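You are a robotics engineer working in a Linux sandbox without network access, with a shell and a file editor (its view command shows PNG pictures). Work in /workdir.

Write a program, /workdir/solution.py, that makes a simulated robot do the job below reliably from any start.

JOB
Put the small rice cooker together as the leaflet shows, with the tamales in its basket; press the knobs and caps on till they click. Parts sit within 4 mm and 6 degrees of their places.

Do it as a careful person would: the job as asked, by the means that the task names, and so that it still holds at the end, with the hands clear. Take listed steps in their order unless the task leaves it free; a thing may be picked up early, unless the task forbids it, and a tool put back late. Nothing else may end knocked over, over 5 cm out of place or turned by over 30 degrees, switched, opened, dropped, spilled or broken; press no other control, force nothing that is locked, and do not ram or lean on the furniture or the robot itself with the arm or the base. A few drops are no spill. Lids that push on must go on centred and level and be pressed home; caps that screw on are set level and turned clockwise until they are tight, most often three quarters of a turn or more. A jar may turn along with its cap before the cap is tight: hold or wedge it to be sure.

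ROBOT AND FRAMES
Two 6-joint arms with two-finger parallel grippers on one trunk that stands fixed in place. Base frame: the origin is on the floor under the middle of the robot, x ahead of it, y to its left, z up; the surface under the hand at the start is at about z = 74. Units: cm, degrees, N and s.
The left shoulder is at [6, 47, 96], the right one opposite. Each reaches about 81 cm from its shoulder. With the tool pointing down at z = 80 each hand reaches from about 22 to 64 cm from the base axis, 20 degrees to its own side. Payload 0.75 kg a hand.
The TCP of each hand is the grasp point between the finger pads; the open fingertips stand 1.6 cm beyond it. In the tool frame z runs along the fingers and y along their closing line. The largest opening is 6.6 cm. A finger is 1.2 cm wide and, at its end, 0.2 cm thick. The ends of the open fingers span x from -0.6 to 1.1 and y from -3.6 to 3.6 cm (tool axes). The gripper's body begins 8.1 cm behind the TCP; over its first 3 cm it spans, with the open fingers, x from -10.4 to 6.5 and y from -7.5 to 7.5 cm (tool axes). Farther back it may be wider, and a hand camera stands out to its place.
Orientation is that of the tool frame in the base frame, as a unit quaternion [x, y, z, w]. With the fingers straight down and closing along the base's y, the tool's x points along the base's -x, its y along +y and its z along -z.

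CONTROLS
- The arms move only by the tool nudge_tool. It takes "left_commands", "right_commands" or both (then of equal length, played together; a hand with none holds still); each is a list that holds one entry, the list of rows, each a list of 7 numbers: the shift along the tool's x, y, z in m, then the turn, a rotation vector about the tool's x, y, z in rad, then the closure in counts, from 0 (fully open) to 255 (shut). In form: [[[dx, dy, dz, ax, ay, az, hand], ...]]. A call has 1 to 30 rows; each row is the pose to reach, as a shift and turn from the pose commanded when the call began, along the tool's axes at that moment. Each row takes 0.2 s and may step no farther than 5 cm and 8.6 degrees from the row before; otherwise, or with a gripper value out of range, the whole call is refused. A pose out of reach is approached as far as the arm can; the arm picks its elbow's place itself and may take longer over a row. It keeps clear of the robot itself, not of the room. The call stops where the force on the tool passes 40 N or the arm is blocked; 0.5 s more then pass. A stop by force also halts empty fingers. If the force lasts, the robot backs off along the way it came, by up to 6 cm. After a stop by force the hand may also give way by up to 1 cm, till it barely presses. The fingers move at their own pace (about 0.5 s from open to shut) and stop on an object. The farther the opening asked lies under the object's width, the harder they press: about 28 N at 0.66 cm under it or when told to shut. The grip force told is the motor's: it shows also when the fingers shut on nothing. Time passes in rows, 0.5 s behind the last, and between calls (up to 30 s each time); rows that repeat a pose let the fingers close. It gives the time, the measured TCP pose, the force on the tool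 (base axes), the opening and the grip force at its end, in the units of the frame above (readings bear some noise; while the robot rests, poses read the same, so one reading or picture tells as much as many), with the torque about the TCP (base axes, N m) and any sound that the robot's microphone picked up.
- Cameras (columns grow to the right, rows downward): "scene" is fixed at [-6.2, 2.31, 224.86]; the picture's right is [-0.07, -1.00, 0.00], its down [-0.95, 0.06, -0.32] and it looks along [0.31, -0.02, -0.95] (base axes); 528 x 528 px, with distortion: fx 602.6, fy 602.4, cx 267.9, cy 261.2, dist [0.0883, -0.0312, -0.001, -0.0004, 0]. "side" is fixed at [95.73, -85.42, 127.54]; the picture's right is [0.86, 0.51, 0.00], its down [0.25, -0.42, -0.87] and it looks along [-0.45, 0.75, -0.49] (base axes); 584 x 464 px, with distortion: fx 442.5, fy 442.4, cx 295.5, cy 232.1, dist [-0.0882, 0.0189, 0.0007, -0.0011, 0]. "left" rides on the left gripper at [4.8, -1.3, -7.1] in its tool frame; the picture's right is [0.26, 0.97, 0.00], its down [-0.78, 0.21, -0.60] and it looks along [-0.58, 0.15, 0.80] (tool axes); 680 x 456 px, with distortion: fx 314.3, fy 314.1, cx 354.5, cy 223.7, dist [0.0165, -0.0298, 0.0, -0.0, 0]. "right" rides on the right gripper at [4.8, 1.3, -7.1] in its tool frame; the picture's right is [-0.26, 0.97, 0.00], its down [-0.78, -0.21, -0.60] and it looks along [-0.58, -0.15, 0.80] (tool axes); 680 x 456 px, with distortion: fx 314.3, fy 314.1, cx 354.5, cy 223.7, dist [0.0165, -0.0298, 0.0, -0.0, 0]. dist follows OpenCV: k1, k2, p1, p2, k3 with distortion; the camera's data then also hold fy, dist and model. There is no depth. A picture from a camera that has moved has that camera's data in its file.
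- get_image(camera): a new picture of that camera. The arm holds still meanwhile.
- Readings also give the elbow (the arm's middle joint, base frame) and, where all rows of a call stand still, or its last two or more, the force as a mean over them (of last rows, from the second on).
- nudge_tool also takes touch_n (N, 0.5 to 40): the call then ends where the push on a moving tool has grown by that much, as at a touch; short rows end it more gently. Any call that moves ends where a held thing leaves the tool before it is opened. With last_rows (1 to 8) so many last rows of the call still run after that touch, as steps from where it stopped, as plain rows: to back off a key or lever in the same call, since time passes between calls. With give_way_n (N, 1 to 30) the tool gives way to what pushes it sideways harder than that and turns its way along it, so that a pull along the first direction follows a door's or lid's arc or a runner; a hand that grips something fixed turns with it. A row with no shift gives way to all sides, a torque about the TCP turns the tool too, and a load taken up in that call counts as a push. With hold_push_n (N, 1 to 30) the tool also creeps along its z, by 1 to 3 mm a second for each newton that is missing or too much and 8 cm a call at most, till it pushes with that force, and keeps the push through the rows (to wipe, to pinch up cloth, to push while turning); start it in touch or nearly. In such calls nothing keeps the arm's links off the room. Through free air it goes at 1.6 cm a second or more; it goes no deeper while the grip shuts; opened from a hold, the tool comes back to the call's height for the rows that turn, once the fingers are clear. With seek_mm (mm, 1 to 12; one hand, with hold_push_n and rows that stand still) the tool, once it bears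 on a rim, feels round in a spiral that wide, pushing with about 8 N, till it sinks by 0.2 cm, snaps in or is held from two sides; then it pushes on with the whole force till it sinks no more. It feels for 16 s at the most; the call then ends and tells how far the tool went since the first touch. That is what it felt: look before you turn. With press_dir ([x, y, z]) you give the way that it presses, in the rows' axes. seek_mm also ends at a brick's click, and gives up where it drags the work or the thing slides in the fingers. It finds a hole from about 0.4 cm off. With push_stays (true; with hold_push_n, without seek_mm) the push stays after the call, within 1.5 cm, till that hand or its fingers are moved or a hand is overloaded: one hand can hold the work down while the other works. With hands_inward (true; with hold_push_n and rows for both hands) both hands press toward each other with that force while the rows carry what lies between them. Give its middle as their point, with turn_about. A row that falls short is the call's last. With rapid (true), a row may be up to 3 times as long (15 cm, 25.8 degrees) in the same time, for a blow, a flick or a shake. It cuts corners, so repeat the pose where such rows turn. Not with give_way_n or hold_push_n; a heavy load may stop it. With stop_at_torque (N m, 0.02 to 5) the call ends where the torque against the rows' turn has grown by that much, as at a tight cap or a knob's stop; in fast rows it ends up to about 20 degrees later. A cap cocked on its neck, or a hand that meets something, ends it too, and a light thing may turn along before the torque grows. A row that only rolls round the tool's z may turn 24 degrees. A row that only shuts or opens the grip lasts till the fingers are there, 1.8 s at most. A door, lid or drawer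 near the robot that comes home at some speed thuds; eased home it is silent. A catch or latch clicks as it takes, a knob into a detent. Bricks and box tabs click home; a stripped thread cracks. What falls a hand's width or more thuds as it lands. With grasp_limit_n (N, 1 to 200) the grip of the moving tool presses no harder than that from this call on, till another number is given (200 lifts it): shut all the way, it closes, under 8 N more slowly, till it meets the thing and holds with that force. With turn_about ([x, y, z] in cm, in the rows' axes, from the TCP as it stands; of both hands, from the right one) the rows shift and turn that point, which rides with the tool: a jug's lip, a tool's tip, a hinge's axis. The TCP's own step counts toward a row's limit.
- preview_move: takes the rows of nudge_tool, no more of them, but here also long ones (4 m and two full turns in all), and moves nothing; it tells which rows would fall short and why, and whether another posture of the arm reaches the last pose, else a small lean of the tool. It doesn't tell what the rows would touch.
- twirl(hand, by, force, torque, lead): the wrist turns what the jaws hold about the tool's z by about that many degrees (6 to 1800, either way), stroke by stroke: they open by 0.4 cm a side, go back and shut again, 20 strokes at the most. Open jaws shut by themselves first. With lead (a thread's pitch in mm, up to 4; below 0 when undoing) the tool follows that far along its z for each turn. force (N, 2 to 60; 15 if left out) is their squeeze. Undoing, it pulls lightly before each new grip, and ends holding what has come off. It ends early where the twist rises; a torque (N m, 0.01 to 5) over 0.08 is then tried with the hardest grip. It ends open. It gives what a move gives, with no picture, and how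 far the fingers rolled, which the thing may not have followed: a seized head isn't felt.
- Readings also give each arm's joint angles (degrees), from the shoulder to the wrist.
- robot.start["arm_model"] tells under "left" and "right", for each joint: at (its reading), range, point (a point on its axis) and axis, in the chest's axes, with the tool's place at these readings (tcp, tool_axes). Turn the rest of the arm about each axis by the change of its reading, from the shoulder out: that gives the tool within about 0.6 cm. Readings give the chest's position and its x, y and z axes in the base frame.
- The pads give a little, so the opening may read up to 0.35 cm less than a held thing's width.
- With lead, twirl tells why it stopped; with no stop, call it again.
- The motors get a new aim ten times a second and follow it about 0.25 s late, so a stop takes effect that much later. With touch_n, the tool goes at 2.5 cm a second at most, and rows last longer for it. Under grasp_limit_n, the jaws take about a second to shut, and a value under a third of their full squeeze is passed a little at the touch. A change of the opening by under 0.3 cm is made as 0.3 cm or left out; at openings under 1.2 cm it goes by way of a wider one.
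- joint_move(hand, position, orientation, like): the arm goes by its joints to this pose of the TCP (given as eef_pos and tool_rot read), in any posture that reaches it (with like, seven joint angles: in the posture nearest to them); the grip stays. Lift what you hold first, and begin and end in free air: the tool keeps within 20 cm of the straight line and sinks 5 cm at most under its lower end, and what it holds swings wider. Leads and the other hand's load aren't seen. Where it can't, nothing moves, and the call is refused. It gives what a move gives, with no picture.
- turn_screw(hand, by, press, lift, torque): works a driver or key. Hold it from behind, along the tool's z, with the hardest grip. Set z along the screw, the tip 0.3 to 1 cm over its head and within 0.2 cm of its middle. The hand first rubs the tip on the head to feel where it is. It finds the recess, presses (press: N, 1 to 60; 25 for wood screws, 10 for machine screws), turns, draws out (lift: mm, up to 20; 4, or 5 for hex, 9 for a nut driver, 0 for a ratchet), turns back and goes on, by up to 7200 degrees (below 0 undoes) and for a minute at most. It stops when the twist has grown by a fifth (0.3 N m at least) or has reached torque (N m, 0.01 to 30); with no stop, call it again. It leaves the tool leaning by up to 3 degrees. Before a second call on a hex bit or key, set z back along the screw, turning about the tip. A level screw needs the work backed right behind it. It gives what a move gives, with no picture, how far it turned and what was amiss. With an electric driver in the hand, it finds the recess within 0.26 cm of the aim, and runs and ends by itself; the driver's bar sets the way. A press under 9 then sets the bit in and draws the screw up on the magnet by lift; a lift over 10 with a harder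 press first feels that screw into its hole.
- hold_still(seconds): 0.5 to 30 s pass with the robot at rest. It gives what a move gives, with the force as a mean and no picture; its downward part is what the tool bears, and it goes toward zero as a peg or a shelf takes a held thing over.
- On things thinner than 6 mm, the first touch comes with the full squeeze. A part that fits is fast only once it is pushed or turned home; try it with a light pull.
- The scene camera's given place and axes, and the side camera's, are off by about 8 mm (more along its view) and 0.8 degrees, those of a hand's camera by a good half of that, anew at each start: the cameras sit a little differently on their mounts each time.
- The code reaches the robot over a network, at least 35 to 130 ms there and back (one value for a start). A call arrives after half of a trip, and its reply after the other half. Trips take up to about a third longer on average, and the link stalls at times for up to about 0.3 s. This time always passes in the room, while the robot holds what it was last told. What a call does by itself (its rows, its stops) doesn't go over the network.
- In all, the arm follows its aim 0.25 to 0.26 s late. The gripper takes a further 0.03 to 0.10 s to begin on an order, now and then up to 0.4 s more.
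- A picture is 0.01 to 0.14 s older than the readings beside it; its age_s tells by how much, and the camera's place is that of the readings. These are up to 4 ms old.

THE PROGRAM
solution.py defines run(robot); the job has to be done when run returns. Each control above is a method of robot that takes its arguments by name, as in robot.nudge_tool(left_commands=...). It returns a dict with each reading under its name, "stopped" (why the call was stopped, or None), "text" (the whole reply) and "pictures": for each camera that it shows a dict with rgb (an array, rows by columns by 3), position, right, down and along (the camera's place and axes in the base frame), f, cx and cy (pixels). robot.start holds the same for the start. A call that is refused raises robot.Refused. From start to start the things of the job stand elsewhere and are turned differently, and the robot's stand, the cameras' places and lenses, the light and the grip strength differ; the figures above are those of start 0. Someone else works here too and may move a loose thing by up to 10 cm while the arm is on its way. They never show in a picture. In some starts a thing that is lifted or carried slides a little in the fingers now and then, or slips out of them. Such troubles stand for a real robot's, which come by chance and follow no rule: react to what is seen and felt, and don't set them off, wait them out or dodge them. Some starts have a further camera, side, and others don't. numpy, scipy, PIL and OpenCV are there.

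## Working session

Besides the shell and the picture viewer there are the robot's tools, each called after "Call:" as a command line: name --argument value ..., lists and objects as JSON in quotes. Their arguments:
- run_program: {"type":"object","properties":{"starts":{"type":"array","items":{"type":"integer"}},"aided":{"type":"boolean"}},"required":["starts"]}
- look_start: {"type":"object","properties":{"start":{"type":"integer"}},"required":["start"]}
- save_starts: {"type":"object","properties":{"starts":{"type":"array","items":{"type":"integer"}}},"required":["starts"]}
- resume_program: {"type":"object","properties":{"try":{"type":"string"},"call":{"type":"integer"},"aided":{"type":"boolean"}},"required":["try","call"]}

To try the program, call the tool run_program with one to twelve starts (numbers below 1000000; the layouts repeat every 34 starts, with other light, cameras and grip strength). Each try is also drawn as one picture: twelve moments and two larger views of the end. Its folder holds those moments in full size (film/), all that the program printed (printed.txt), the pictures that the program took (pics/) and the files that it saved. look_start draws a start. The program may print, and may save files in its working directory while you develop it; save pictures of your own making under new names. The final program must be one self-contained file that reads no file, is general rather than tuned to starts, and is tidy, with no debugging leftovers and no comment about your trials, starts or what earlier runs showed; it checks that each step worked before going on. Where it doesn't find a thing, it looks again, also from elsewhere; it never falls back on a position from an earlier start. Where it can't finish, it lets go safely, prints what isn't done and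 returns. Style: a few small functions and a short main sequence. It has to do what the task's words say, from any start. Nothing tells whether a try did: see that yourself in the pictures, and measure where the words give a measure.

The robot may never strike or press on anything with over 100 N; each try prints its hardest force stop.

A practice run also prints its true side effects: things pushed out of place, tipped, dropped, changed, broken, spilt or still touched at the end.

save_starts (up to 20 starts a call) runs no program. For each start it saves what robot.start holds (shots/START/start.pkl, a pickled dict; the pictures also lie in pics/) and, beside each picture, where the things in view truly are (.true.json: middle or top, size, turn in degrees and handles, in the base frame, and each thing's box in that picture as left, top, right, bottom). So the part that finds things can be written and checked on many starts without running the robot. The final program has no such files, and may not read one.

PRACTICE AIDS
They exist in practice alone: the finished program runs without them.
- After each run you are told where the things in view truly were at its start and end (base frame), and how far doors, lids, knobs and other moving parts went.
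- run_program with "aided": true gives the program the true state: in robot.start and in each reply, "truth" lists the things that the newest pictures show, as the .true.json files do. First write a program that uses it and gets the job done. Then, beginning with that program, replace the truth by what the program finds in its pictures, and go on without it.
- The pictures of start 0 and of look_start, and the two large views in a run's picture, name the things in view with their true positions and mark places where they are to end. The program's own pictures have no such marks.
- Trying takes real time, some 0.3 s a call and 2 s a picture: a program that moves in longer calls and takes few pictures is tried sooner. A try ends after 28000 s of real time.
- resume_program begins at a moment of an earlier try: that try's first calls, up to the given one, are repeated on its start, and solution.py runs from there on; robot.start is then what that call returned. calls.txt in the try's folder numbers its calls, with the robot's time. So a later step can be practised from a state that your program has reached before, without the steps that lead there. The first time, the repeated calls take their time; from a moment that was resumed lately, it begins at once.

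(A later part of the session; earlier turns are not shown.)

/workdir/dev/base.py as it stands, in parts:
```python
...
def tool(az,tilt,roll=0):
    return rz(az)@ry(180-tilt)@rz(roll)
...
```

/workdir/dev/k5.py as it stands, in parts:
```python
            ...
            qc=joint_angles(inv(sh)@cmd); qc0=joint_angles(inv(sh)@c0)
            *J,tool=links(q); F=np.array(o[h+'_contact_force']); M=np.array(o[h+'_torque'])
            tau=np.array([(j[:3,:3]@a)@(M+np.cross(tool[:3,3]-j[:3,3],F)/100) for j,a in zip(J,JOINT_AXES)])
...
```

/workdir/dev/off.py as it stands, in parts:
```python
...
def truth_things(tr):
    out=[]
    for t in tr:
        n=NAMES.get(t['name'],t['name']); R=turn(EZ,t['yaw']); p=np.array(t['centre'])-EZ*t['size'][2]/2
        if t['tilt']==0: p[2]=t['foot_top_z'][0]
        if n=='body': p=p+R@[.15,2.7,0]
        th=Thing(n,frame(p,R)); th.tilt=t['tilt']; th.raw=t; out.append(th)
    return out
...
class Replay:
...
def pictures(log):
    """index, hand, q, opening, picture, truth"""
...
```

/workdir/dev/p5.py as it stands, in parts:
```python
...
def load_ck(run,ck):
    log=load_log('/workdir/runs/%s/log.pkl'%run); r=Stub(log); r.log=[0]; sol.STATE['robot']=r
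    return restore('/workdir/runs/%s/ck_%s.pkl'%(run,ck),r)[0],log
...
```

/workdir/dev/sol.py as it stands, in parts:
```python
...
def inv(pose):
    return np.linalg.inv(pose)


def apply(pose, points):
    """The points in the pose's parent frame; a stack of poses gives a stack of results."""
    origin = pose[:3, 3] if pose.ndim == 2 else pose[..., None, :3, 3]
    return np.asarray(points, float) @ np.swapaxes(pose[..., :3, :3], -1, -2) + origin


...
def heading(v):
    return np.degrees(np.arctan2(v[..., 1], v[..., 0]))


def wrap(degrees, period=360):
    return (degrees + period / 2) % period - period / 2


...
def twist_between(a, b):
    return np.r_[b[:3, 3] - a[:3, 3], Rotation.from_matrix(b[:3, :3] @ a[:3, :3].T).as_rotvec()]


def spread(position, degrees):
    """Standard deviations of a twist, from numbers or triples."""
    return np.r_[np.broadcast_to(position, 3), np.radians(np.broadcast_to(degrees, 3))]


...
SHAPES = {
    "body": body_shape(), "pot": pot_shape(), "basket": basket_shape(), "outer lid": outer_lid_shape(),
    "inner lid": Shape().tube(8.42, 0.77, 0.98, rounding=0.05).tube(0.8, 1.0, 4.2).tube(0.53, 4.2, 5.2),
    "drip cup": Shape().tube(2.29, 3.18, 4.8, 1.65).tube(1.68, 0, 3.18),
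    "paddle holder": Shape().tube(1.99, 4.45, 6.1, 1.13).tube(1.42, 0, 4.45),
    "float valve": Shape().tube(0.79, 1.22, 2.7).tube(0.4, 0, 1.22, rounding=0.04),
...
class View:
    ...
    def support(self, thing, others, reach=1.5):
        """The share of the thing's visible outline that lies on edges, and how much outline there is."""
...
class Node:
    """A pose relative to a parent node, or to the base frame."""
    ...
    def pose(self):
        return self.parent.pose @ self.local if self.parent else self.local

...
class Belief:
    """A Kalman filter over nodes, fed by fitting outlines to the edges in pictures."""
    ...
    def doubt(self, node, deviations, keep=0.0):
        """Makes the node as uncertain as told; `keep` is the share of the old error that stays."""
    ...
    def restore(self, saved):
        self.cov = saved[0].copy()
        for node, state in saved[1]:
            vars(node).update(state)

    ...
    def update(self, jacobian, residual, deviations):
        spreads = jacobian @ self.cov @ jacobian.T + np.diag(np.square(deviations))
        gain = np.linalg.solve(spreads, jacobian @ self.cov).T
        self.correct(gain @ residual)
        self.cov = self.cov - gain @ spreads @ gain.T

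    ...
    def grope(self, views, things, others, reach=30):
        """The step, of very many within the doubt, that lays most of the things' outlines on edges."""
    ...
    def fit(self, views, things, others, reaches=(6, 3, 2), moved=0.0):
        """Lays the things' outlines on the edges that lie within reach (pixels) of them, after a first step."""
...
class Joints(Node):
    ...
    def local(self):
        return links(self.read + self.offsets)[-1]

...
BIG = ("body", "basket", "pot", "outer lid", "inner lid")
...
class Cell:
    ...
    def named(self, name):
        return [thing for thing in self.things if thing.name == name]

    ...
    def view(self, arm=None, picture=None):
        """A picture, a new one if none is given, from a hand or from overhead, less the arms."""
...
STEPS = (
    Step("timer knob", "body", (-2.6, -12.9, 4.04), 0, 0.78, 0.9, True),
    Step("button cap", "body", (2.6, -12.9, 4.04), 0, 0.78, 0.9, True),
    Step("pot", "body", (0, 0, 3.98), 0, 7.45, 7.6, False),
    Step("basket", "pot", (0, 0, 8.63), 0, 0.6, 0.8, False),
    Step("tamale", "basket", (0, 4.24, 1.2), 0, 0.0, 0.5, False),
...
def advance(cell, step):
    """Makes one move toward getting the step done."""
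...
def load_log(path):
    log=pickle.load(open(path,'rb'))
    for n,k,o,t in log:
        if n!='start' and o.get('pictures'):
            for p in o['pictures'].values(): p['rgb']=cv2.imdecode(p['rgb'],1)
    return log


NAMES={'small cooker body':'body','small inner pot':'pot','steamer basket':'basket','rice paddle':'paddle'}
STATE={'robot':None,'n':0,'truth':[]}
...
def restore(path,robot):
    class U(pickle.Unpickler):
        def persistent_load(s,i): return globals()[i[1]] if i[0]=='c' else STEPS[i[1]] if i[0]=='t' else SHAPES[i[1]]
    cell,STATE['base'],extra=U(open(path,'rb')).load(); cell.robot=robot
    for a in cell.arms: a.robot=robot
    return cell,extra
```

View /workdir/v/a.png

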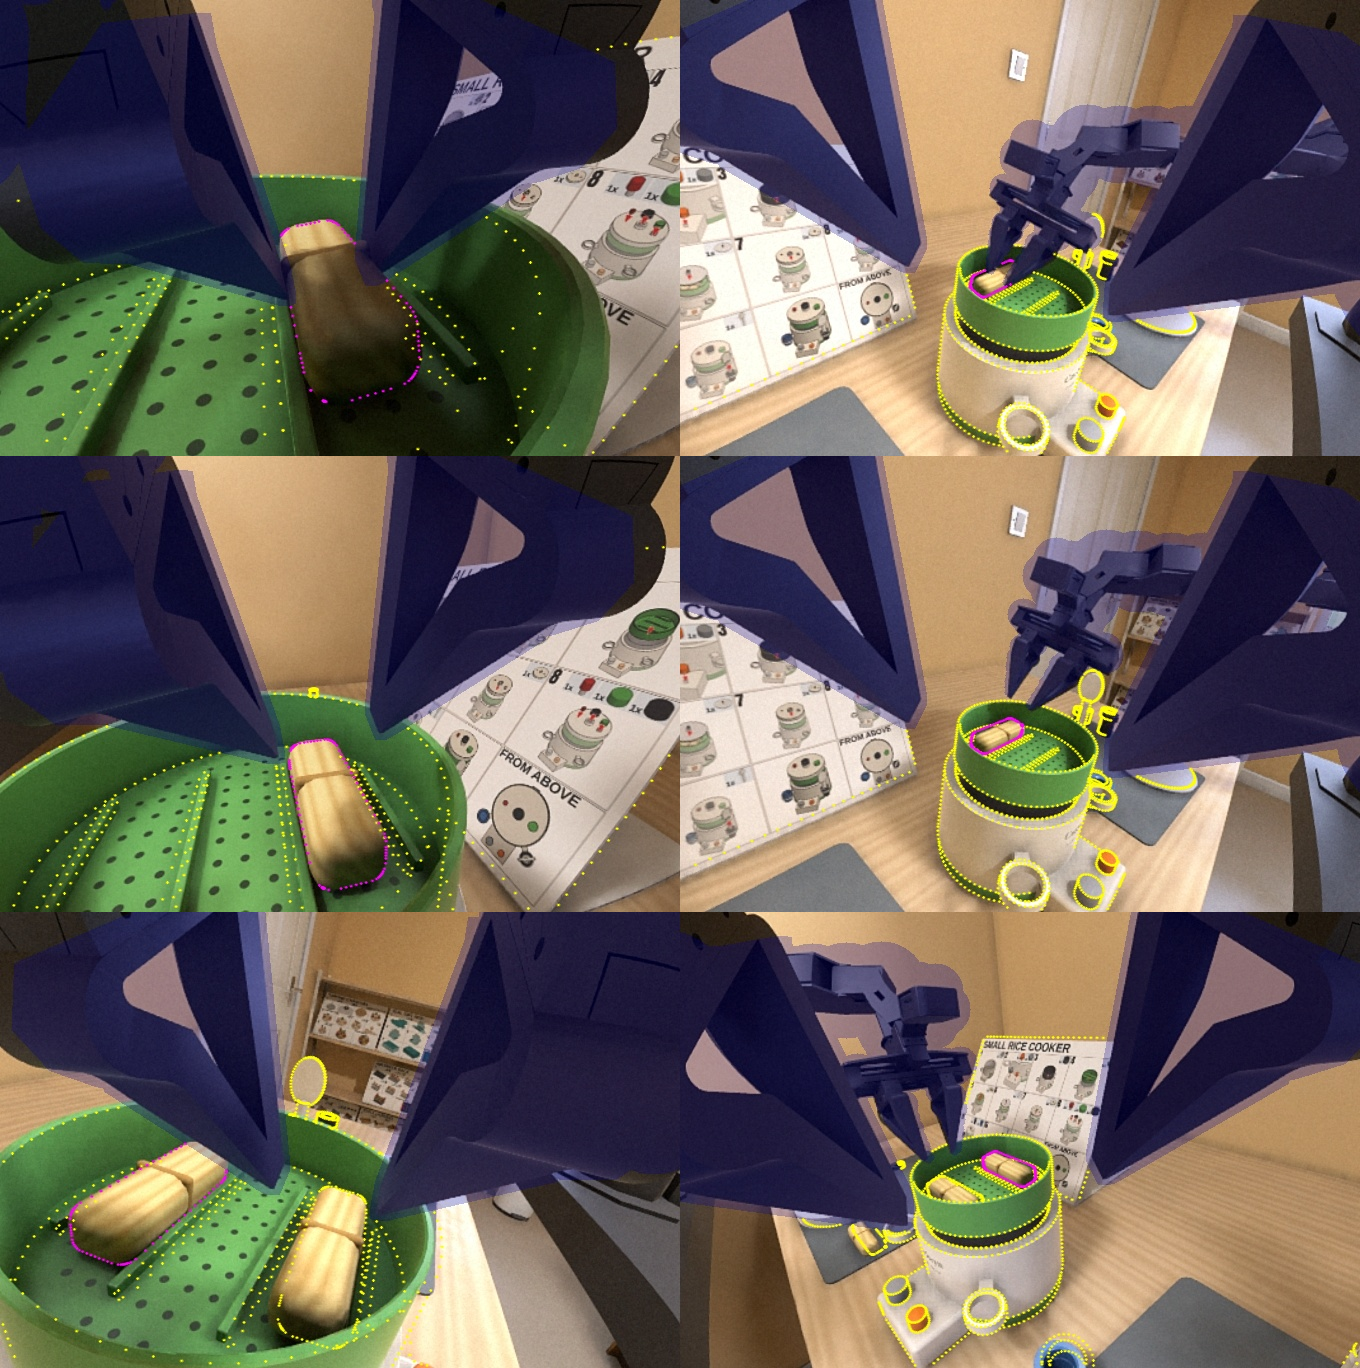

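```bash
cd /workdir; cat dev/off.py; echo ------; cat dev/v8.py; echo -----; cat dev/v1.py; echo ----; cat dev/p5.py
```

```text
"""offline helpers"""
from sol import *
from mont import mont
import glob,sys
NAMES={'small cooker body':'body','small inner pot':'pot','steamer basket':'basket','rice paddle':'paddle'}
def truth_things(tr):
    out=[]
    for t in tr:
        n=NAMES.get(t['name'],t['name']); R=turn(EZ,t['yaw']); p=np.array(t['centre'])-EZ*t['size'][2]/2
        if t['tilt']==0: p[2]=t['foot_top_z'][0]
        if n=='body': p=p+R@[.15,2.7,0]
        th=Thing(n,frame(p,R)); th.tilt=t['tilt']; th.raw=t; out.append(th)
    return out
def all_truth(log):
    T={}
    for n,k,o,t in log:
        for x in o.get('truth') or []:
            if not any(y['name']==x['name'] and np.linalg.norm(np.subtract(x['centre'],y['centre']))<1 for y in T.values()): T[len(T)]=x
    return truth_things(T.values())
def draw(view,things,others=None,s=1):
    im=view.rgb[:,:,::-1].copy(); im[view.free==0]=im[view.free==0]//2+np.uint8([40,0,0])
    im=cv2.resize(im,None,fx=s,fy=s,interpolation=cv2.INTER_CUBIC)
    for t in things:
        _,px,n,w=view.outline(t,things if others is None else others)
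        for p,ww in zip(px,w): cv2.circle(im,tuple(np.int32(((p+.5)*s-.5)*16)),10*s+4,(255,0,255) if ww==1 else (0,255,255),-1,cv2.LINE_AA,4)
    return im
class Stub:
    def __init__(s,log): s.start=log[0][2]
def shots(log,tags=('tour',)):
    out=[]
    for n,k,o,t in log:
        if n=='nudge_tool': last=o
        if n=='get_image' and t in tags:
            h=k['camera']; s=1 if h=='left' else -1
            q=joint_angles(inv(frame((6,47*s,96)))@frame(last[h+'_eef_pos'],Rotation.from_quat(last[h+'_tool_rot']).as_matrix()))
            out.append((h,q,last[h+'_opening'],o['pictures'][h]))
    return out
class Replay:
    def __init__(s,log): s.start=log[0][2]; s.all=log; s.i=0; s.log=log[:1]
    def __getattr__(s,name):
        def f(**k):
            s.i+=1; assert s.all[s.i][0]==name,(s.i,name); s.log=s.all[:s.i+1]; return s.all[s.i][2]
        return f
def pictures(log):
    """index, hand, q, opening, picture, truth"""
    out=[]
    for i,(n,k,o,t) in enumerate(log):
        if n!='get_image': last=o
        elif k['camera']!='scene':
            h=k['camera']; s=1 if h=='left' else -1
            qs={g:joint_angles(inv(frame(np.add(log[0][2]['chest position'],(6,47*(1 if g=='left' else -1),0))))@frame(last[g+'_eef_pos'],Rotation.from_quat(last[g+'_tool_rot']).as_matrix())) for g in('left','right')}
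            out.append((i,h,qs,last,o['pictures'][h],o.get('truth')))
    return out
def refcell(run):
    log=load_log('/workdir/runs/%s/log.pkl'%run); ref=Cell(Stub(log))
    for a,(o,b,c) in zip(ref.arms,pickle.load(open('/workdir/runs/%s/ref.pkl'%run,'rb'))):
        a.joints.offsets,a.base.local,a.camera.local=o,b,c
        for n in (a.joints,a.base,a.camera): ref.belief.doubt(n,np.ones(6)*1e-4)
    return ref,{p[0]:p for p in pictures(log)}
def refview(ref,p):
    i,h,qs,last,pic,tr=p
    for a in ref.arms: a.reply=last; a.stand(qs[a.name]); a.tool.local=np.eye(4); ref.belief.doubt(a.tool,spread(0.04,0.1))
    ref.things=truth_things([x for x in tr if NAMES.get(x['name'],x['name']) in SHAPES])
    return ref.view(ref.arms[h=='right'],pic)
------
"""tamale after release: perturbed start -> error against the basket"""
from v2 import *
S=[s for s in A if stage(s)=='tamale' and s[2]=='placed']; rng=np.random.default_rng(1)
def trial(s,mode,rng):
    c,views=setup(s); b=c.belief; b.random=rng; body,pot,B=[c.named(n)[0] for n in('body','pot','basket')]
    if B.tilt: return
    tam=[t for t in c.named('tamale') if t.pose[2,3]>85 and t.tilt==0]
    for t in c.things: b.doubt(t,spread(.2,.2))
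    for t in c.things:
        if t is not body and t.pose[2,3]>77: c.attach(t,B if t.name=='tamale' else body,spread(.02,.1))
    b.doubt(body,spread((.5,.5,.05),.2)); b.lock(views[1],body,c.things); b.lock(views[0],B,c.things)
    for k in range(2): b.fit(views,[body,B,*tam],c.things,(12,7,4,2.5))
    b.doubt(body,spread((.15,.15,.05),.2))
    c.exact=[(n,n.local) for n in (B,*tam,*[a.tool for a in c.arms])]
    for a in c.arms: b.doubt(a.tool,spread(.1,.25)); a.tool.correct(rng.normal(size=6)*spread(.08,.2))
    t=min(tam,key=lambda t:np.linalg.norm(t.pose[:3,3]-[a for a in c.arms if a.camera is views[0].camera][0].tool.pose[:3,3]))
    true=t.local.copy(); yb=heading(B.pose[:3,0])-heading(body.pose[:3,0])
    b.doubt(B,spread((.15,.15,.03),(.2,.2,2.5))); B.correct(rng.normal(size=6)*spread((.12,.12,.02),(.1,.1,2.5)))
    b.doubt(t,spread((.3,.3,.05),(1.5,.5,3))); t.correct(rng.normal(size=6)*spread((.25,.25,0),(0,0,3)))
    start=np.r_[(inv(true)@t.local)[:2,3],heading((inv(true)@t.local)[:3,0]),wrap(heading(B.pose[:3,0])-heading(body.pose[:3,0])-yb)].round(2)
    share=mode(c,views,B,t)
    d=inv(true)@t.local
    if P.get('v') and (np.linalg.norm(d[:2,3])>.2 or abs(heading(d[:3,0]))>3):
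        sc=lambda:np.round([v.support(x,c.things)[0] for v in views for x in (B,t)],2)
        a=sc(); im=draw(views[0],c.things)[::-1,::-1]; exact(c,views,B,t); print(s[:2],d[:2,3],heading(d[:3,0]).round(1),'start',*start,a,sc()); cv2.imwrite('/tmp/f_%s_%d.png'%s[:2],im)
    return np.r_[d[:2,3],heading(d[:3,0]),wrap(heading(B.pose[:3,0])-heading(body.pose[:3,0])-yb),share]
def old(c,views,B,t): c.refresh(views); return c.track(views,t,t,4)
def base_first(c,views,B,t): c.track(views,B,B,3); return c.track(views,t,t,4)
def tint(c,views,B,t): c.track(views,B,B,3); return c.track([v.tinted() for v in views],t,t,4)
def tint2(c,views,B,t):
    T=[v.tinted() for v in views]; c.track(T,B,B,1); c.track(views,B,B,3); s=c.track(T,t,t,4); c.refresh(views); return s
def gr(c,views,ths): b=c.belief; b.fit(views,ths,c.things,(4,2.5),b.grope(views,ths,c.things))
def g1(c,views,B,t): gr(c,views,[B]); gr(c,views,[t]); return agreement(views,t,c.things)
def g2(c,views,B,t): gr(c,views,[B]); gr(c,[v.tinted() for v in views],[t]); return agreement(views,t,c.things)
def g3(c,views,B,t): gr(c,views,[B]+[x for x in c.named('tamale') if x.parent]); return agreement(views,t,c.things)
def g4(c,views,B,t): gr(c,[v.tinted() for v in views],[B]+[x for x in c.named('tamale') if x.parent]); return agreement(views,t,c.things)
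def g5(c,views,B,t):
    g3(c,views,B,t); return g3(c,views,B,t)
def g6(c,views,B,t):
    g1(c,views,B,t); return g3(c,views,B,t)
def exact(c,views,B,t):
    for n,l in c.exact: n.local=l
    c.belief.fit(views,[B]+[x for x in c.named('tamale') if x.parent],c.things,(4,2.5)); return agreement(views,t,c.things)
if __name__=='__main__':
  for name in sys.argv[1:]:
    if '=' in name: k,v=name.split('='); P[k]=eval(v); print(name); continue
    if name.isdigit(): NEAR[0]=int(name); continue
    rng=np.random.default_rng(1); E=np.array([e for s in S for k in range(2) if (e:=trial(s,globals()[name],np.random.default_rng(s[1]*7+k))) is not None])
    print(name,NEAR,'rms',np.sqrt((E[:,:4]**2).mean(0)),'max',np.abs(E[:,:4]).max(0),'n>.2',(np.hypot(E[:,0],E[:,1])>.2).sum(),'yaw>2',(np.abs(E[:,3])>2).sum(),len(E),'share',E[:,4].min().round(2),E[:,4].mean().round(2),flush=True)
-----
"""collects the pictures at the cooker with arm states and truth: v1.py -> /tmp/shots.pkl"""
from p5 import *
def collect(run):
    c,log=load_ck(run,'4'); out=[]; T={}
    P={p[0]:p for p in pictures(log)}
    tags={int(f.split('/d')[-1][:3]):f.split('_')[-1][:-4] for f in sorted(glob.glob('/workdir/runs/%s/d*.jpg'%run))}
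    for i,(n,k,o,t) in enumerate(log):
        now={}
        for x in o.get('truth') or []: now.setdefault(x['name'],[]).append(x)
        T.update(now)
        if tags.get(i) in('over','placed') and i-1 in P:
            out.append((run,i,tags[i],[(h,qs,{k:v for k,v in last.items() if k not in('pictures','truth')},{**pic,'rgb':cv2.imencode('.png',pic['rgb'])[1]}) for _,h,qs,last,pic,_ in (P[i-1],P[i])],[x for xs in T.values() for x in xs]))
    return out
if __name__=='__main__':
    A=[]
    for r in sorted(glob.glob('/workdir/runs/%s_start*'%sys.argv[1])): A+=collect(r.split('/')[-1]); print(r,len(A))
    pickle.dump(A,open('/tmp/shots.pkl','wb'))
----
"""why a plan fails, from a checkpoint: p5.py run ck name"""
from off import *
import sol
def load_ck(run,ck):
    log=load_log('/workdir/runs/%s/log.pkl'%run); r=Stub(log); r.log=[0]; sol.STATE['robot']=r
    return restore('/workdir/runs/%s/ck_%s.pkl'%(run,ck),r)[0],log
def why(c,part):
    name=part.name; G,_=grasps(name); print(name,part.pose[:3,3])
    for a in c.arms:
        T=part.pose@G; ok=np.isfinite(strain(a.solve(T))+strain(a.solve(shifted(T,2*EZ))))&(T[:,2,2]<-.2)
        if not ok.any(): print('  ',a.name,'no IK'); continue
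        cen,r=a.balls(a.solve(T[ok]),HOLDS[name].width+HOLDS[name].room); r-=.2*(r<.3); fl=min(lowest(name,part.pose),74.4)
        g=np.array([gaps(cen,r,[],fl)]+[gaps(cen,r,[t],0) for t in c.things]); b=g.min(0).argmax()
        print('  ',a.name,ok.sum(),'best',g[:,b].min().round(2),(['room']+[t.name for t in c.things])[g[:,b].argmin()],'az',heading(T[ok][b,:3,2]).round(),'tilt',angle(T[ok][b,:3,2],-EZ).round(),'direct',np.isfinite(grasp_costs(a,name,part.pose,G,2,c.others(part))).sum())
if __name__=='__main__':
    c,log=load_ck(sys.argv[1],sys.argv[2]); step=STEPS[int(sys.argv[2])]
    for t in c.things: print(t.name,t.pose[:3,3].round(1),angle(t.pose[:3,2],EZ).round(),end='; ')
    print()
    for p in c.named(step.name):
        if p.parent is None: why(c,p)
    G,_=grasps(step.name)
    for a in c.arms: print('place',a.name,min((x+grasp_costs(a,step.name,seat(c.things,step)@v,G,step.clear+HOVER,c.things)).min() for v,x in variants(step)))
```

```bash
cd /workdir; cat > dev/r1.py <<'E'
"""state at a checkpoint vs truth: r1.py run ck"""
from p5 import *
c,log=load_ck(sys.argv[1],sys.argv[2]); k=int(sys.argv[2])
T={}
for n,kk,o,t in log[:k+1]:
    now={}
    for x in o.get('truth') or []: now.setdefault(x['name'],[]).append(x)
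    T.update(now)
tt=truth_things([x for v in T.values() for x in v if NAMES.get(x['name'],x['name']) in SHAPES])
sd=np.sqrt(np.diag(c.belief.cov))
for t in c.things:
    m=[x for x in tt if x.name==t.name]
    if m:
        x=min(m,key=lambda x:np.linalg.norm(x.pose[:3,3]-t.pose[:3,3])); s=sd[c.belief.slots[t]]
        print(t.name.ljust(14),t.pose[:3,3].round(1),(t.pose[:3,3]-x.pose[:3,3]).round(2),'tilt',np.degrees(t.pose[:2,2]).round(1),x.tilt,'yaw',wrap(heading(t.pose[:3,0])-heading(x.pose[:3,0]),180).round(1),s[:3].round(2),np.degrees(s[3:]).round(2))
for a in c.arms:
    print(a.name,'offs',a.joints.offsets,'base',twist_between(a.shoulder,a.base.local)*[1,1,1,57,57,57],'tool',twist_between(np.eye(4),a.tool.local)*[1,1,1,57,57,57],'cam',a.camera.local[:3,3])
E
cd dev; python r1.py 014_start57 144; python r1.py 014_start57 174;  python r1.py 014_start57 202
```

```text
body           [50.4 -1.5 73.8] [ 0.29 -0.06 -0.17] tilt [-0.1 -0.2] 0 yaw -0.4 [0.1  0.11 0.06] [0.12 0.16 0.19]
basket         [50.2 -1.7 86.4] [ 0.14 -0.08 -0.22] tilt [-0.  -0.2] 0 yaw -0.7 [0.09 0.08 0.02] [0.14 0.14 0.87]
pot            [50.4 -1.7 77.8] [ 0.26 -0.07 -0.22] tilt [-0.1 -0.1] 0 yaw 89.3 [0.09 0.07 0.02] [0.13 0.13 0.06]
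outer lid      [39.9 35.5 74.4] [ 0.73 -0.13 -0.04] tilt [-0.2 -0.2] 0 yaw 0.1 [0.15 0.15 0.08] [0.2  0.23 0.47]
inner lid      [ 41.4 -40.3  74.3] [ 0.42 -0.32 -0.09] tilt [ 0.  -0.4] 0 yaw -85.0 [0.15 0.16 0.09] [0.23 0.26 0.06]
drip cup       [ 45.2 -18.5  74.4] [ 0.59 -0.28 -0.04] tilt [-0.   0.1] 0 yaw -12.0 [0.12 0.13 0.07] [0.44 0.45 0.06]
vent cap       [ 64.1 -50.2  74.2] [ 0.28 -0.37 -0.15] tilt [ 0. -0.] 0 yaw -25.0 [0.23 0.3  0.16] [0.57 0.57 0.06]
button cap     [37.5 -4.5 77.8] [ 0.24  0.02 -0.18] tilt [-0.1 -0.2] 0 yaw 44.3 [0.02 0.02 0.02] [0.14 0.14 0.06]
float valve    [61.6 52.2 73.9] [ 0.81 -0.06 -0.09] tilt [0. 0.] 0 yaw -31.0 [0.18 0.22 0.11] [0.55 0.55 0.06]
paddle holder  [ 54.6 -45.6  74.4] [ 0.18 -0.42 -0.04] tilt [-0. -0.] 0 yaw 59.0 [0.18 0.29 0.14] [0.56 0.55 0.06]
lid knob       [61.6 36.1 74.3] [ 0.76 -0.15 -0.06] tilt [ 0. -0.] 0 yaw -60.0 [0.17 0.17 0.1 ] [0.52 0.49 0.06]
paddle         [ 57.3 -36.1  74.4] [ 0.16 -0.23  0.04] tilt [-0.1  0.1] 0 yaw -1.2 [0.16 0.15 0.11] [0.53 0.46 2.1 ]
timer knob     [37.4  0.7 77.8] [ 0.21  0.02 -0.17] tilt [-0.1 -0.2] 0 yaw 71.8 [0.02 0.01 0.02] [0.14 0.14 0.06]
tamale         [43.6 18.7 74.3] [ 0.69 -0.13 -0.15] tilt [-1.3 -2.2] 0 yaw -0.7 [0.15 0.16 0.09] [0.58 1.12 0.92]
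tamale         [38.5 18.6 74.2] [ 0.68 -0.12 -0.15] tilt [-1.1 -2.5] 0 yaw 1.7 [0.13 0.15 0.08] [0.6  1.1  0.69]
tamale         [29.3  6.4 73.9] [ 0.52 -0.01 -0.09] tilt [ 0.1 -0.3] 0 yaw 3.3 [0.11 0.14 0.09] [0.6  1.15 0.6 ]
left offs [ 0.9   0.07 -0.25 -3.33 -1.45  2.47] base [ 0.12  0.22  0.02 -0.09 -0.11  0.  ] tool [-0.07 -0.02  0.04 -0.08 -0.06 -0.05] cam [ 5.26 -1.26 -7.57]
right offs [ 0.26 -0.06  0.02 -1.72  0.02  0.02] base [ 0.37  0.09 -0.09 -0.03  0.01  0.  ] tool [ 0.01  0.3   0.07 -0.3   0.09  0.2 ] cam [ 5.36  1.33 -7.77]
body           [50.1 -1.3 73.8] [-0.01  0.11 -0.19] tilt [-0.1 -0.1] 0 yaw -0.4 [0.11 0.12 0.06] [0.12 0.16 0.21]
basket         [50.  -1.5 86.4] [-0.05  0.06 -0.23] tilt [ 0.1 -0.2] 0 yaw -1.9 [0.09 0.07 0.03] [0.13 0.13 0.53]
pot            [50.1 -1.5 77.8] [-0.02  0.12 -0.24] tilt [-0.  -0.1] 0 yaw 89.4 [0.08 0.06 0.02] [0.12 0.12 0.06]
outer lid      [39.9 35.5 74.4] [ 0.73 -0.12 -0.04] tilt [-0.2 -0.2] 0 yaw 0.1 [0.16 0.17 0.08] [0.18 0.22 0.53]
inner lid      [ 41.3 -40.3  74.3] [ 0.33 -0.27 -0.08] tilt [ 0.  -0.3] 0 yaw -85.0 [0.15 0.17 0.09] [0.23 0.26 0.06]
drip cup       [ 45.2 -18.5  74.4] [ 0.61 -0.29 -0.03] tilt [-0.   0.1] 0 yaw -12.0 [0.14 0.14 0.07] [0.44 0.45 0.06]
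vent cap       [ 64.  -50.1  74.2] [ 0.17 -0.34 -0.2 ] tilt [ 0. -0.] 0 yaw -25.0 [0.21 0.3  0.15] [0.57 0.57 0.06]
button cap     [37.3 -4.3 77.8] [-0.04  0.18 -0.21] tilt [-0.1 -0.1] 0 yaw 44.4 [0.02 0.01 0.02] [0.14 0.14 0.06]
float valve    [61.6 52.2 73.9] [ 0.77 -0.08 -0.09] tilt [-0.  0.] 0 yaw -31.0 [0.2  0.23 0.11] [0.55 0.55 0.06]
paddle holder  [ 54.6 -45.6  74.3] [ 0.17 -0.39 -0.06] tilt [0. 0.] 0 yaw 59.0 [0.18 0.29 0.13] [0.56 0.54 0.06]
lid knob       [61.6 36.1 74.3] [ 0.76 -0.15 -0.06] tilt [ 0. -0.] 0 yaw -60.0 [0.19 0.19 0.1 ] [0.53 0.49 0.06]
paddle         [ 57.2 -36.2  74.4] [ 0.14 -0.26  0.03] tilt [-0.   0.2] 0 yaw -0.9 [0.16 0.17 0.1 ] [0.52 0.42 1.98]
timer knob     [37.1  0.9 77.8] [-0.08  0.18 -0.19] tilt [-0.1 -0.1] 0 yaw 71.8 [0.01 0.01 0.02] [0.14 0.14 0.06]
tamale         [43.6 18.7 74.3] [ 0.69 -0.11 -0.09] tilt [-1.3 -1.9] 0 yaw -1.0 [0.15 0.16 0.08] [0.49 1.1  0.89]
tamale         [38.6 18.5 74.3] [ 0.75 -0.16 -0.14] tilt [-1.  -2.4] 0 yaw 1.6 [0.14 0.17 0.08] [0.52 1.08 0.72]
tamale         [54.2 -1.4 87.6] [ 0.37 -0.09 -0.24] tilt [ 0.1 -0.3] 0 yaw 0.4 [0.06 0.03 0.02] [0.15 0.14 0.61]
left offs [ 0.89  0.04 -0.23 -3.33 -1.45  2.47] base [ 0.12  0.23  0.   -0.1  -0.11  0.  ] tool [ 0.15 -0.03 -0.01  0.1  -0.07 -0.05] cam [ 5.26 -1.26 -7.58]
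right offs [ 0.25 -0.01 -0.07 -1.72  0.09  0.03] base [ 0.35  0.08 -0.1  -0.05 -0.01  0.  ] tool [ 0.02  0.21  0.   -0.17 -0.04  0.1 ] cam [ 5.36  1.33 -7.77]
body           [50.1 -1.7 73.8] [-0.04 -0.21 -0.18] tilt [-0.1 -0.1] 0 yaw -0.2 [0.11 0.12 0.06] [0.12 0.16 0.23]
basket         [50.  -1.7 86.4] [-0.08 -0.15 -0.2 ] tilt [ 0.2 -0.2] 0 yaw -1.2 [0.08 0.06 0.02] [0.12 0.12 0.49]
pot            [50.1 -1.8 77.8] [-0.04 -0.23 -0.22] tilt [ 0.1 -0.1] 0 yaw 89.5 [0.07 0.05 0.02] [0.11 0.11 0.06]
outer lid      [39.9 35.4 74.3] [ 0.67 -0.19 -0.05] tilt [-0.2 -0.2] 0 yaw 0.1 [0.17 0.17 0.08] [0.19 0.23 0.59]
inner lid      [ 41.4 -40.3  74.3] [ 0.36 -0.3  -0.07] tilt [ 0.1 -0.4] 0 yaw -85.0 [0.17 0.18 0.09] [0.23 0.27 0.06]
drip cup       [ 45.3 -18.5  74.4] [ 0.67 -0.34 -0.02] tilt [0.  0.1] 0 yaw -12.0 [0.13 0.13 0.07] [0.44 0.45 0.06]
vent cap       [ 64.  -50.1  74.2] [ 0.19 -0.35 -0.19] tilt [ 0. -0.] 0 yaw -25.0 [0.22 0.31 0.15] [0.57 0.57 0.06]
button cap     [37.2 -4.7 77.8] [-0.07 -0.17 -0.18] tilt [-0.1 -0.1] 0 yaw 44.5 [0.02 0.01 0.02] [0.14 0.14 0.06]
float valve    [61.6 52.2 73.9] [ 0.77 -0.07 -0.09] tilt [-0.  0.] 0 yaw -31.0 [0.21 0.24 0.11] [0.55 0.55 0.06]
paddle holder  [ 54.6 -45.6  74.3] [ 0.17 -0.39 -0.05] tilt [0.1 0. ] 0 yaw 59.0 [0.18 0.29 0.13] [0.55 0.53 0.06]
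lid knob       [61.6 36.2 74.3] [ 0.77 -0.15 -0.07] tilt [ 0. -0.] 0 yaw -60.0 [0.21 0.2  0.1 ] [0.53 0.49 0.06]
paddle         [ 57.2 -36.1  74.4] [ 0.14 -0.17  0.  ] tilt [-0.   0.1] 0 yaw -0.7 [0.16 0.15 0.08] [0.52 0.41 1.86]
timer knob     [37.1  0.5 77.8] [-0.13 -0.17 -0.16] tilt [-0.1 -0.2] 0 yaw 72.0 [0.01 0.01 0.01] [0.14 0.14 0.06]
tamale         [45.7 -1.7 87.6] [ 0.09 -0.34 -0.21] tilt [ 0.2 -0.3] 0 yaw 3.2 [0.05 0.03 0.02] [0.15 0.14 0.68]
tamale         [38.6 18.5 74.3] [ 0.79 -0.16 -0.15] tilt [-1.  -2.3] 0 yaw 1.6 [0.13 0.14 0.07] [0.45 1.04 0.57]
tamale         [54.1 -1.5 87.6] [ 0.31 -0.24 -0.22] tilt [ 0.2 -0.2] 0 yaw 1.3 [0.05 0.03 0.02] [0.12 0.11 0.64]
left offs [ 0.88  0.1  -0.36 -3.34 -1.39  2.45] base [ 0.1   0.25 -0.02 -0.07 -0.08  0.  ] tool [ 0.1  -0.2   0.1   0.13 -0.33 -0.08] cam [ 5.26 -1.26 -7.58]
right offs [ 0.23 -0.07 -0.02 -1.71  0.1   0.04] base [ 0.34  0.1  -0.12 -0.08 -0.02  0.  ] tool [ 0.03  0.22  0.04 -0.37 -0.11  0.02] cam [ 5.36  1.33 -7.78]
```

```bash
cd /workdir; cat > dev/r2.py <<'E'
"""replays from a checkpoint with the logged replies: r2.py run ck ; hooks can be set"""
from p5 import *
def replay(run,ck,until=10**9,hook=None):
    log=load_log('/workdir/runs/%s/log.pkl'%run); r=Replay(log); r.i=int(ck); r.log=log[:r.i+1]; sol.STATE['robot']=r
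    c=restore('/workdir/runs/%s/ck_%s.pkl'%(run,ck),r)[0]; sol.STATE['base']=0; sol.checkpoint=lambda *a:None
    return c,r,log
def truth_at(log,k):
    T={}
    for n,kk,o,t in log[:k+1]:
        now={}
        for x in o.get('truth') or []: now.setdefault(x['name'],[]).append(x)
        T.update(now)
    return truth_things([x for v in T.values() for x in v if NAMES.get(x['name'],x['name']) in SHAPES])
E
cat > dev/r3.py <<'E'
from r2 import *
import os; os.chdir('/tmp')
c,r,log=replay('014_start57',144)
CK=sol.check
def chk(tag,cell,part,share,views,step=None):
    CK(tag,cell,part,share,views,step)
    if tag in('over','placed'):
        B=cell.named('basket')[0]; body=cell.named('body')[0]
        print('    ',[np.round([v.support(t,cell.things)[0] for t in (body,B,part)],2) for v in views],'body',body.pose[:2,3],'B',(inv(body.pose)@B.pose)[:3,3],heading((inv(body.pose)@B.pose)[:3,0]).round(1))
        # free camera against the believed basket
        for v in views:
            bb=Belief(); cam=Node(v.camera.pose); old=v.camera; v.camera=cam; p0=cam.pose; best=(0,)
            for k in range(4):
                bb=Belief(); cam.local=p0; bb.random=np.random.default_rng(k); bb.doubt(cam,spread(.4,1)); bb.fit([v],[B,body],cell.things,(6,4,2.5),bb.grope([v],[B,body],cell.things))
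                s=v.support(B,cell.things)[0]
                if s>best[0]: best=(s,cam.pose)
            w=twist_between(p0,best[1]); d=(best[1]@inv(p0)@B.pose)[:3,3]-B.pose[:3,3]
            print('       free cam',round(best[0],2),w[:3],np.degrees(w[3:]),'at basket',d); v.camera=old; v.pose=old.pose
sol.check=chk
try: advance(c,STEPS[4]); advance(c,STEPS[5])
except Exception as e: traceback.print_exc()
E
cd dev; python r3.py 2>&1 | cut -c1-220
```

```text
[144] plan tamale right 3.21 True  tilt 35.0 lean 7.0 0.1 -0.3
[149] pick tamale 0.41  | err [-0.07  0.25  0.02] T0 dy4
[151] pick tamale 0.46  | err [-0.09  0.23  0.01] T0 dy4
[152] grip 2.7 3.9 [0.01 0.13 0.09]
[154] held tamale 0.53  | err [-0.07  0.29 -0.12] T0 dy-0 hand [-0.04 -0.01  0.01] [0.3 0.3 0.3]
[159] cooker 0.71 0.68
[159] held tamale 0.66  | err [ 0.11 -0.04 -0.16] T7 dy0 hand [-0.04 -0.   -0.03] [0.2 0.3 0.2]
[159] over tamale 0.00  off [ 0.28 -0.26  2.83] t6.6 y0.4 | err [ 0.08  0.05 -0.07] T7 dy0 z3.8 hand [-0.04 -0.   -0.03] [0.2 0.3 0.2]
     [array([0.  , 0.62, 0.75]), array([0.74, 0.68, 0.66])] body [50.54 -1.6 ] B [ 0.15 -0.08 12.56] 179.9
       free cam 0.63 [ 0.05  0.08 -0.15] [0.38 0.14 0.2 ] at basket [-0.01  0.14 -0.09]
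       free cam 0.67 [-0.02 -0.03 -0.01] [ 0.05 -0.07 -0.02] at basket [ 0.   -0.01 -0.02]
[162] cooker 0.7 0.62
[162] held tamale 0.66  | err [ 0.22  0.18 -0.16] T8 dy-0 hand [-0.03  0.   -0.01] [0.2 0.3 0.1]
[162] over tamale 0.00  off [-0.13  0.18  1.94] t7.3 y1.7 | err [ 0.19  0.26 -0.06] T8 dy-0 z2.9 hand [-0.03  0.   -0.01] [0.2 0.3 0.1]
     [array([0.  , 0.45, 0.75]), array([0.74, 0.66, 0.43])] body [50.42 -1.53] B [ 0.15 -0.08 12.56] 178.1
       free cam 0.67 [-0.21  0.31 -0.19] [ 0.43  0.37 -0.6 ] at basket [-0.17  0.4  -0.11]
       free cam 0.68 [-0.04  0.01 -0.01] [ 0.01 -0.18 -0.04] at basket [ 0.01 -0.    0.04]
[164] down tamale 0.00  off [-0.05  0.09  0.15] t6.9 y1.0 hand [-0.03  0.   -0.01] [0.2 0.3 0.1]
[166] cooker 0.67 0.61
[166] held tamale 0.60  | err [ 0.16  0.38 -0.2 ] T7 dy0 hand [-0.07 -0.01  0.11] [ 0.4 -0.1  0.1]
[166] over tamale 0.00  off [-0.13  0.29  0.09] t7.2 y1.3 | err [ 0.13  0.48 -0.11] T7 dy0 z1.1 hand [-0.07 -0.01  0.11] [ 0.4 -0.1  0.1]
     [array([0.  , 0.29, 0.68]), array([0.72, 0.62, 0.22])] body [50.26 -1.43] B [ 0.15 -0.09 12.56] 177.8
       free cam 0.49 [-0.36  0.08 -0.11] [ 0.09  0.21 -0.21] at basket [-0.36  0.11 -0.09]
       free cam 0.67 [-0.09  0.1   0.01] [-0.09 -0.23 -0.02] at basket [-0.01  0.06  0.13]
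[170] cooker 0.71 0.59
[170] held tamale 0.44  | err [ 0.18  0.52 -0.19] T7 dy0 hand [-0.14 -0.02  0.14] [ 0.5 -0.1  0.1]
[170] over tamale 0.00  off [-0.11  0.13  0.1 ] t7.1 y0.0 | err [ 0.14  0.62 -0.1 ] T7 dy0 z1.1 hand [-0.14 -0.02  0.14] [ 0.5 -0.1  0.1]
     [array([0.  , 0.31, 0.49]), array([0.73, 0.62, 0.3 ])] body [50.14 -1.36] B [ 0.16 -0.09 12.56] 179.1
       free cam 0.57 [-0.46  0.13 -0.16] [ 0.2   0.17 -0.04] at basket [-0.47  0.16 -0.12]
       free cam 0.64 [-0.11  0.12  0.02] [-0.1  -0.22  0.01] at basket [-0.02  0.08  0.14]
[174] cooker 0.72 0.56
[174] placed tamale 0.68  off [-0.17 -0.14 -0.04] t1.1 y0.8 | err [ 0.1   0.38 -0.14] T0 dy1 z1.2
     [array([0.15, 0.54, 0.74]), array([0.74, 0.58, 0.36])] body [50.11 -1.36] B [ 0.17 -0.04 12.56] 179.1
       free cam 0.66 [-0.33  0.37 -0.21] [ 0.02  0.01 -0.23] at basket [-0.29  0.38 -0.21]
       free cam 0.62 [-0.1   0.12  0.1 ] [-0.08 -0.14  0.07] at basket [-0.    0.12  0.18]
[174] final tamale 0.53  off [-0.14 -0.16 -0.02] t0.3 y0.8 | err [ 0.12  0.36 -0.11] T0 dy1 z1.2
[174] plan tamale left 3.06 True  tilt 35.0 lean 7.0 0.1 0.3
[178] pick tamale 0.50  | err [0.27 0.65 0.05] T0 dy-0
[180] pick tamale 0.60  | err [0.26 0.66 0.02] T0 dy-0
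[181] grip 2.68 4.5 [ 0.1  -0.15  0.02]
[183] held tamale 0.61  | err [ 0.23  0.68 -0.03] T0 dy0 hand [-0.08  0.    0.03] [-0.  -1.1  0.1]
[190] cooker 0.67 0.67
[190] held tamale 0.63  | err [ 0.11  0.29 -0.21] T8 dy0 hand [-0.08  0.02  0.1 ] [ 0.5 -2.3 -0.1]
[190] over tamale 0.00  off [ 0.05 -0.27  2.88] t7.7 y0.9 | err [ 0.11  0.32 -0.13] T8 dy0 z3.9 hand [-0.08  0.02  0.1 ] [ 0.5 -2.3 -0.1]
     [array([0.  , 0.44, 0.73]), array([0.69, 0.7 , 0.46])] body [50.27 -1.49] B [ 0.11 -0.03 12.58] 179.3
       free cam 0.59 [-0.26 -0.   -0.04] [ 0.2   0.09 -0.08] at basket [-0.29  0.03 -0.08]
       free cam 0.67 [-0.03  0.03 -0.16] [ 0.15 -0.01 -0.08] at basket [ 0.02  0.06 -0.08]
[193] cooker 0.66 0.63
[193] held tamale 0.69  | err [ 0.16  0.31 -0.32] T7 dy-0 hand [-0.08  0.02  0.16] [ 0.7 -3.  -0.2]
[193] over tamale 0.00  off [0.03 0.06 2.06] t7.0 y0.4 | err [ 0.19  0.34 -0.25] T7 dy-0 z3.2 hand [-0.08  0.02  0.16] [ 0.7 -3.  -0.2]
     [array([0.  , 0.47, 0.77]), array([0.68, 0.66, 0.44])] body [50.21 -1.55] B [ 0.09 -0.03 12.58] 179.2
       free cam 0.68 [-0.3  -0.02  0.02] [ 0.31  0.09 -0.22] at basket [-0.35  0.01 -0.03]
       free cam 0.67 [-0.01 -0.01 -0.08] [ 0.13 -0.02 -0.04] at basket [ 0.02  0.03 -0.01]
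[196] down tamale 0.00  off [-0.03  0.01 -0.1 ] t6.9 y0.4 hand [-0.08  0.02  0.16] [ 0.7 -3.  -0.2]
[198] cooker 0.68 0.61
[198] held tamale 0.58  | err [ 0.19  0.41 -0.26] T6 dy-0 hand [-0.14  0.02  0.15] [ 0.5 -3.2 -0.2]
[198] over tamale 0.00  off [-0.    0.05 -0.08] t6.8 y1.4 | err [ 0.21  0.43 -0.19] T6 dy-0 z1.1 hand [-0.14  0.02  0.15] [ 0.5 -3.2 -0.2]
     [array([0.14, 0.36, 0.68]), array([0.7 , 0.63, 0.14])] body [50.11 -1.63] B [ 0.09 -0.02 12.58] 178.5
       free cam 0.7 [-0.28 -0.01  0.04] [-0.23  0.39 -0.66] at basket [-0.43 -0.1   0.04]
       free cam 0.63 [-0.04 -0.06 -0.01] [ 0.11 -0.08 -0.01] at basket [-0.01 -0.02  0.07]
[202] cooker 0.67 0.57
[202] placed tamale 0.50  off [-0.12 -0.09 -0.08] t0.8 y4.3 | err [ 0.17  0.16 -0.18] T0 dy3 z1.2
     [array([0.28, 0.43, 0.5 ]), array([0.69, 0.6 , 0.57])] body [50.08 -1.67] B [ 0.07 -0.03 12.58] 179.2
       free cam 0.67 [-0.18  0.06 -0.02] [-0.27  0.28 -0.73] at basket [-0.39 -0.06  0.01]
       free cam 0.66 [-0.07 -0.08  0.07] [ 0.05 -0.16 -0.02] at basket [-0.01 -0.07  0.14]
[202] placed tamale 0.56  off [-0.18 -0.14 -0.02] t0.3 y1.1 | err [ 0.06  0.39 -0.12] T0 dy1 z1.2
     [array([0.27, 0.43, 0.62]), array([0.69, 0.6 , 0.26])] body [50.08 -1.67] B [ 0.08 -0.03 12.58] 179.3
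       free cam 0.67 [-0.2   0.03 -0.03] [-0.17  0.24 -0.66] at basket [-0.38 -0.05 -0.01]
       free cam 0.66 [-0.06 -0.08  0.06] [ 0.05 -0.14 -0.01] at basket [-0.   -0.07  0.13]
[202] final tamale 0.69  off [-0.17 -0.1  -0.01] t0.3 y4.1 | err [ 0.12  0.14 -0.12] T0 dy4 z1.2
```

```bash
cd /workdir; cat > dev/r4.py <<'E'
"""true residual of the arm model from free camera fits on the true things: r4.py run ck from to"""
from r2 import *
run,ck,a0,a1=sys.argv[1],int(sys.argv[2]),int(sys.argv[3]),int(sys.argv[4])
c,r,log=replay(run,ck); P=pictures(log)
for i,h,qs,last,pic,tr in P:
    if a0<=i<=a1:
        T=[t for t in truth_at(log,i) if t.tilt==0]; big=[t for t in T if t.name in BIG]
        for a in c.arms: a.reply=last; a.joints.read=qs[a.name]; a.tool.local=np.eye(4)
        a=c.arms[h=='right']; c.things=T; v=c.view(a,pic); cam=Node(v.camera.pose); v.camera=cam; p0=cam.pose; best=(0,p0)
        for k in range(5):
            bb=Belief(); cam.local=p0; bb.random=np.random.default_rng(k); bb.doubt(cam,spread(.4,.7)); bb.fit([v],big,T,(6,4,2.5,2),bb.grope([v],big,T))
            S=np.array([v.support(t,T) for t in big]); s=S[:,0]@S[:,1]/S[:,1].sum()
            if s>best[0]: best=(s,cam.pose)
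        w=twist_between(p0,best[1]); tcp=a.tool.pose[:3,3]; d=apply(best[1]@inv(p0),tcp)-tcp
        print(i,h[0],round(best[0],2),'q',qs[h].round(1),'at tcp',d,np.degrees(w[3:]),'F',last[h+'_contact_force'],last[h+'_opening'])
E
cd dev; python r4.py 014_start57 144 128 202 2>&1 | cut -c1-220
```

```text
129 r 0.24 q [ 34.6  50.4  48.8  38.5  80.5 -91.5] at tcp [-0.33  0.06  0.22] [-0.41  0.4   0.52] F [-5.6, -3.5, -0.9] 0.29
130 l 0.7 q [-33.5   4.4  93.8 -16.9  56.3  34.7] at tcp [-0.44  0.07  0.  ] [0.06 0.5  0.27] F [-6.6, 4.1, -2.7] 6.6
132 r 0.61 q [ 34.9  50.5  51.1  38.1  78.4 -92.7] at tcp [-0.33  0.02  0.25] [-0.14  0.51  0.06] F [-0.5, -1.4, 0.8] 0.29
133 l 0.71 q [-33.5   4.5  93.6 -16.9  56.3  34.6] at tcp [-0.54  0.13  0.12] [0.13 0.33 0.2 ] F [-4.8, 3.2, -1.5] 6.6
137 r 0.61 q [ 35.2  50.8  54.3  38.8  74.2 -93.7] at tcp [-0.5   0.29  0.02] [0.03 0.34 0.38] F [1.5, 1.9, 3.1] 0.29
138 l 0.71 q [-33.5   4.5  93.4 -16.9  56.1  34.6] at tcp [-0.52  0.12  0.14] [0.15 0.4  0.22] F [-2.4, 2.1, -1.5] 6.6
143 r 0.69 q [ 28.4   1.9  96.2  19.1  57.9 -40.2] at tcp [-0.4   0.23  0.09] [0.01 0.24 0.43] F [4.2, 2.8, -0.4] 6.6
144 l 0.7 q [-33.5   4.6  93.4 -16.9  56.   34.6] at tcp [-0.57  0.14  0.17] [0.16 0.35 0.15] F [-1.5, 1.9, 0.1] 6.6
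149 r 0.62 q [ 56.8  48.5  80.8  48.4  30.6 -77. ] at tcp [-0.56  0.25  0.03] [-0.22  0.04  0.43] F [-4.9, -5.8, 3.4] 5.69
151 r 0.65 q [ 59.3  56.6  74.6  50.   27.9 -76.9] at tcp [-0.34 -0.16  0.06] [-0.13 -0.24  0.92] F [-4.7, -8.4, 3.8] 5.69
154 r 0.69 q [ 59.3  54.5  74.6  47.3  29.7 -73.9] at tcp [-0.57  0.22  0.08] [-0.2  -0.03  0.43] F [4.8, 9.2, -6.0] 2.7
158 r 0.54 q [ 35.4  61.4  31.   30.3  63.7 -65.2] at tcp [-0.47  0.13 -0.  ] [0.05 0.22 0.34] F [-12.9, -6.8, -2.2] 2.7
159 l 0.69 q [-33.1   3.7  94.3 -17.3  56.4  34.9] at tcp [-0.49  0.1   0.05] [0.07 0.37 0.15] F [-6.2, 2.9, -2.6] 6.6
161 r 0.55 q [ 35.6  62.7  30.2  30.   62.9 -65.5] at tcp [-0.43  0.08  0.05] [0.12 0.34 0.33] F [-15.3, -10.3, -1.4] 2.7
162 l 0.69 q [-33.2   3.7  94.2 -17.3  56.2  34.9] at tcp [-0.49  0.16  0.05] [0.06 0.39 0.12] F [-6.0, 2.2, -1.8] 6.6
165 r 0.55 q [ 35.6  62.6  33.7  30.9  59.7 -66.7] at tcp [-0.45  0.07 -0.01] [0.13 0.09 0.3 ] F [14.3, 10.6, 0.4] 2.7
166 l 0.68 q [-33.1   3.8  94.  -17.2  56.3  34.9] at tcp [-0.46  0.13  0.02] [-0.05  0.5   0.19] F [-3.0, 1.8, -1.3] 6.6
169 r 0.55 q [ 36.1  62.5  33.4  29.5  60.3 -65.4] at tcp [-0.43  0.21 -0.02] [0.22 0.53 0.37] F [-14.8, -10.1, -1.8] 2.7
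170 l 0.69 q [-33.    3.8  94.  -17.3  56.2  34.9] at tcp [-0.46  0.1   0.01] [0.06 0.47 0.12] F [-2.9, 1.3, 0.1] 6.6
173 r 0.68 q [ 33.8  55.1  39.5  30.6  62.3 -66.8] at tcp [-0.47  0.33 -0.01] [0.03 0.33 0.38] F [14.9, 9.2, 0.5] 3.41
174 l 0.7 q [-33.    3.9  93.9 -17.3  56.1  34.9] at tcp [-0.49  0.13  0.08] [0.07 0.42 0.15] F [-2.0, 1.2, 0.6] 6.6
178 l 0.59 q [-23.2  38.5  98.8 -46.4  41.1 104.1] at tcp [-0.52  0.29 -0.04] [ 0.1   0.3  -0.15] F [-1.7, -0.8, 3.1] 4.11
180 l 0.55 q [-26.3  46.1  95.5 -52.9  36.9 108.1] at tcp [-0.6   0.42 -0.12] [-0.23  0.25 -0.21] F [-5.3, 3.7, 4.6] 4.11
183 l 0.73 q [-26.3  43.7  95.5 -49.6  38.8 104.6] at tcp [-0.56  0.26  0.11] [ 0.28  0.62 -0.24] F [5.6, -3.3, -6.8] 2.68
189 l 0.5 q [-42.7  59.4  34.4 -27.8  70.6  50.5] at tcp [-0.54  0.13 -0.04] [-0.18  0.04  0.24] F [-8.5, 7.7, -0.5] 2.68
190 r 0.66 q [ 29.1   0.7  97.8  19.1  57.  -39.7] at tcp [-0.29  0.24  0.04] [0.09 0.39 0.38] F [-7.0, -3.1, -4.1] 6.6
192 l 0.57 q [-43.1  59.8  34.5 -25.8  69.8  48.8] at tcp [-0.54  0.14 -0.03] [-0.07  0.09 -0.05] F [0.1, 0.8, 2.2] 2.68
193 r 0.66 q [ 29.    0.6  97.8  19.1  56.8 -39.7] at tcp [-0.27  0.27  0.02] [0.02 0.46 0.41] F [-4.2, -2.3, -2.3] 6.6
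197 l 0.59 q [-43.3  60.6  36.8 -25.7  67.3  49.9] at tcp [-0.61  0.04  0.01] [ 0.07  0.16 -0.2 ] F [3.3, -4.0, 5.3] 2.68
198 r 0.67 q [ 29.    0.7  97.6  19.1  56.9 -39.7] at tcp [-0.29  0.27  0.06] [0.02 0.35 0.39] F [-3.1, -1.9, -0.4] 6.6
201 l 0.6 q [-41.1  55.2  38.5 -25.2  71.9  50. ] at tcp [-0.55  0.04  0.07] [ 0.    0.24 -0.37] F [12.0, -12.3, -0.4] 3.38
202 r 0.68 q [ 29.    0.8  97.5  19.2  56.9 -39.8] at tcp [-0.29  0.25  0.05] [-0.02  0.41  0.31] F [-2.1, -0.7, -0.5] 6.6
```

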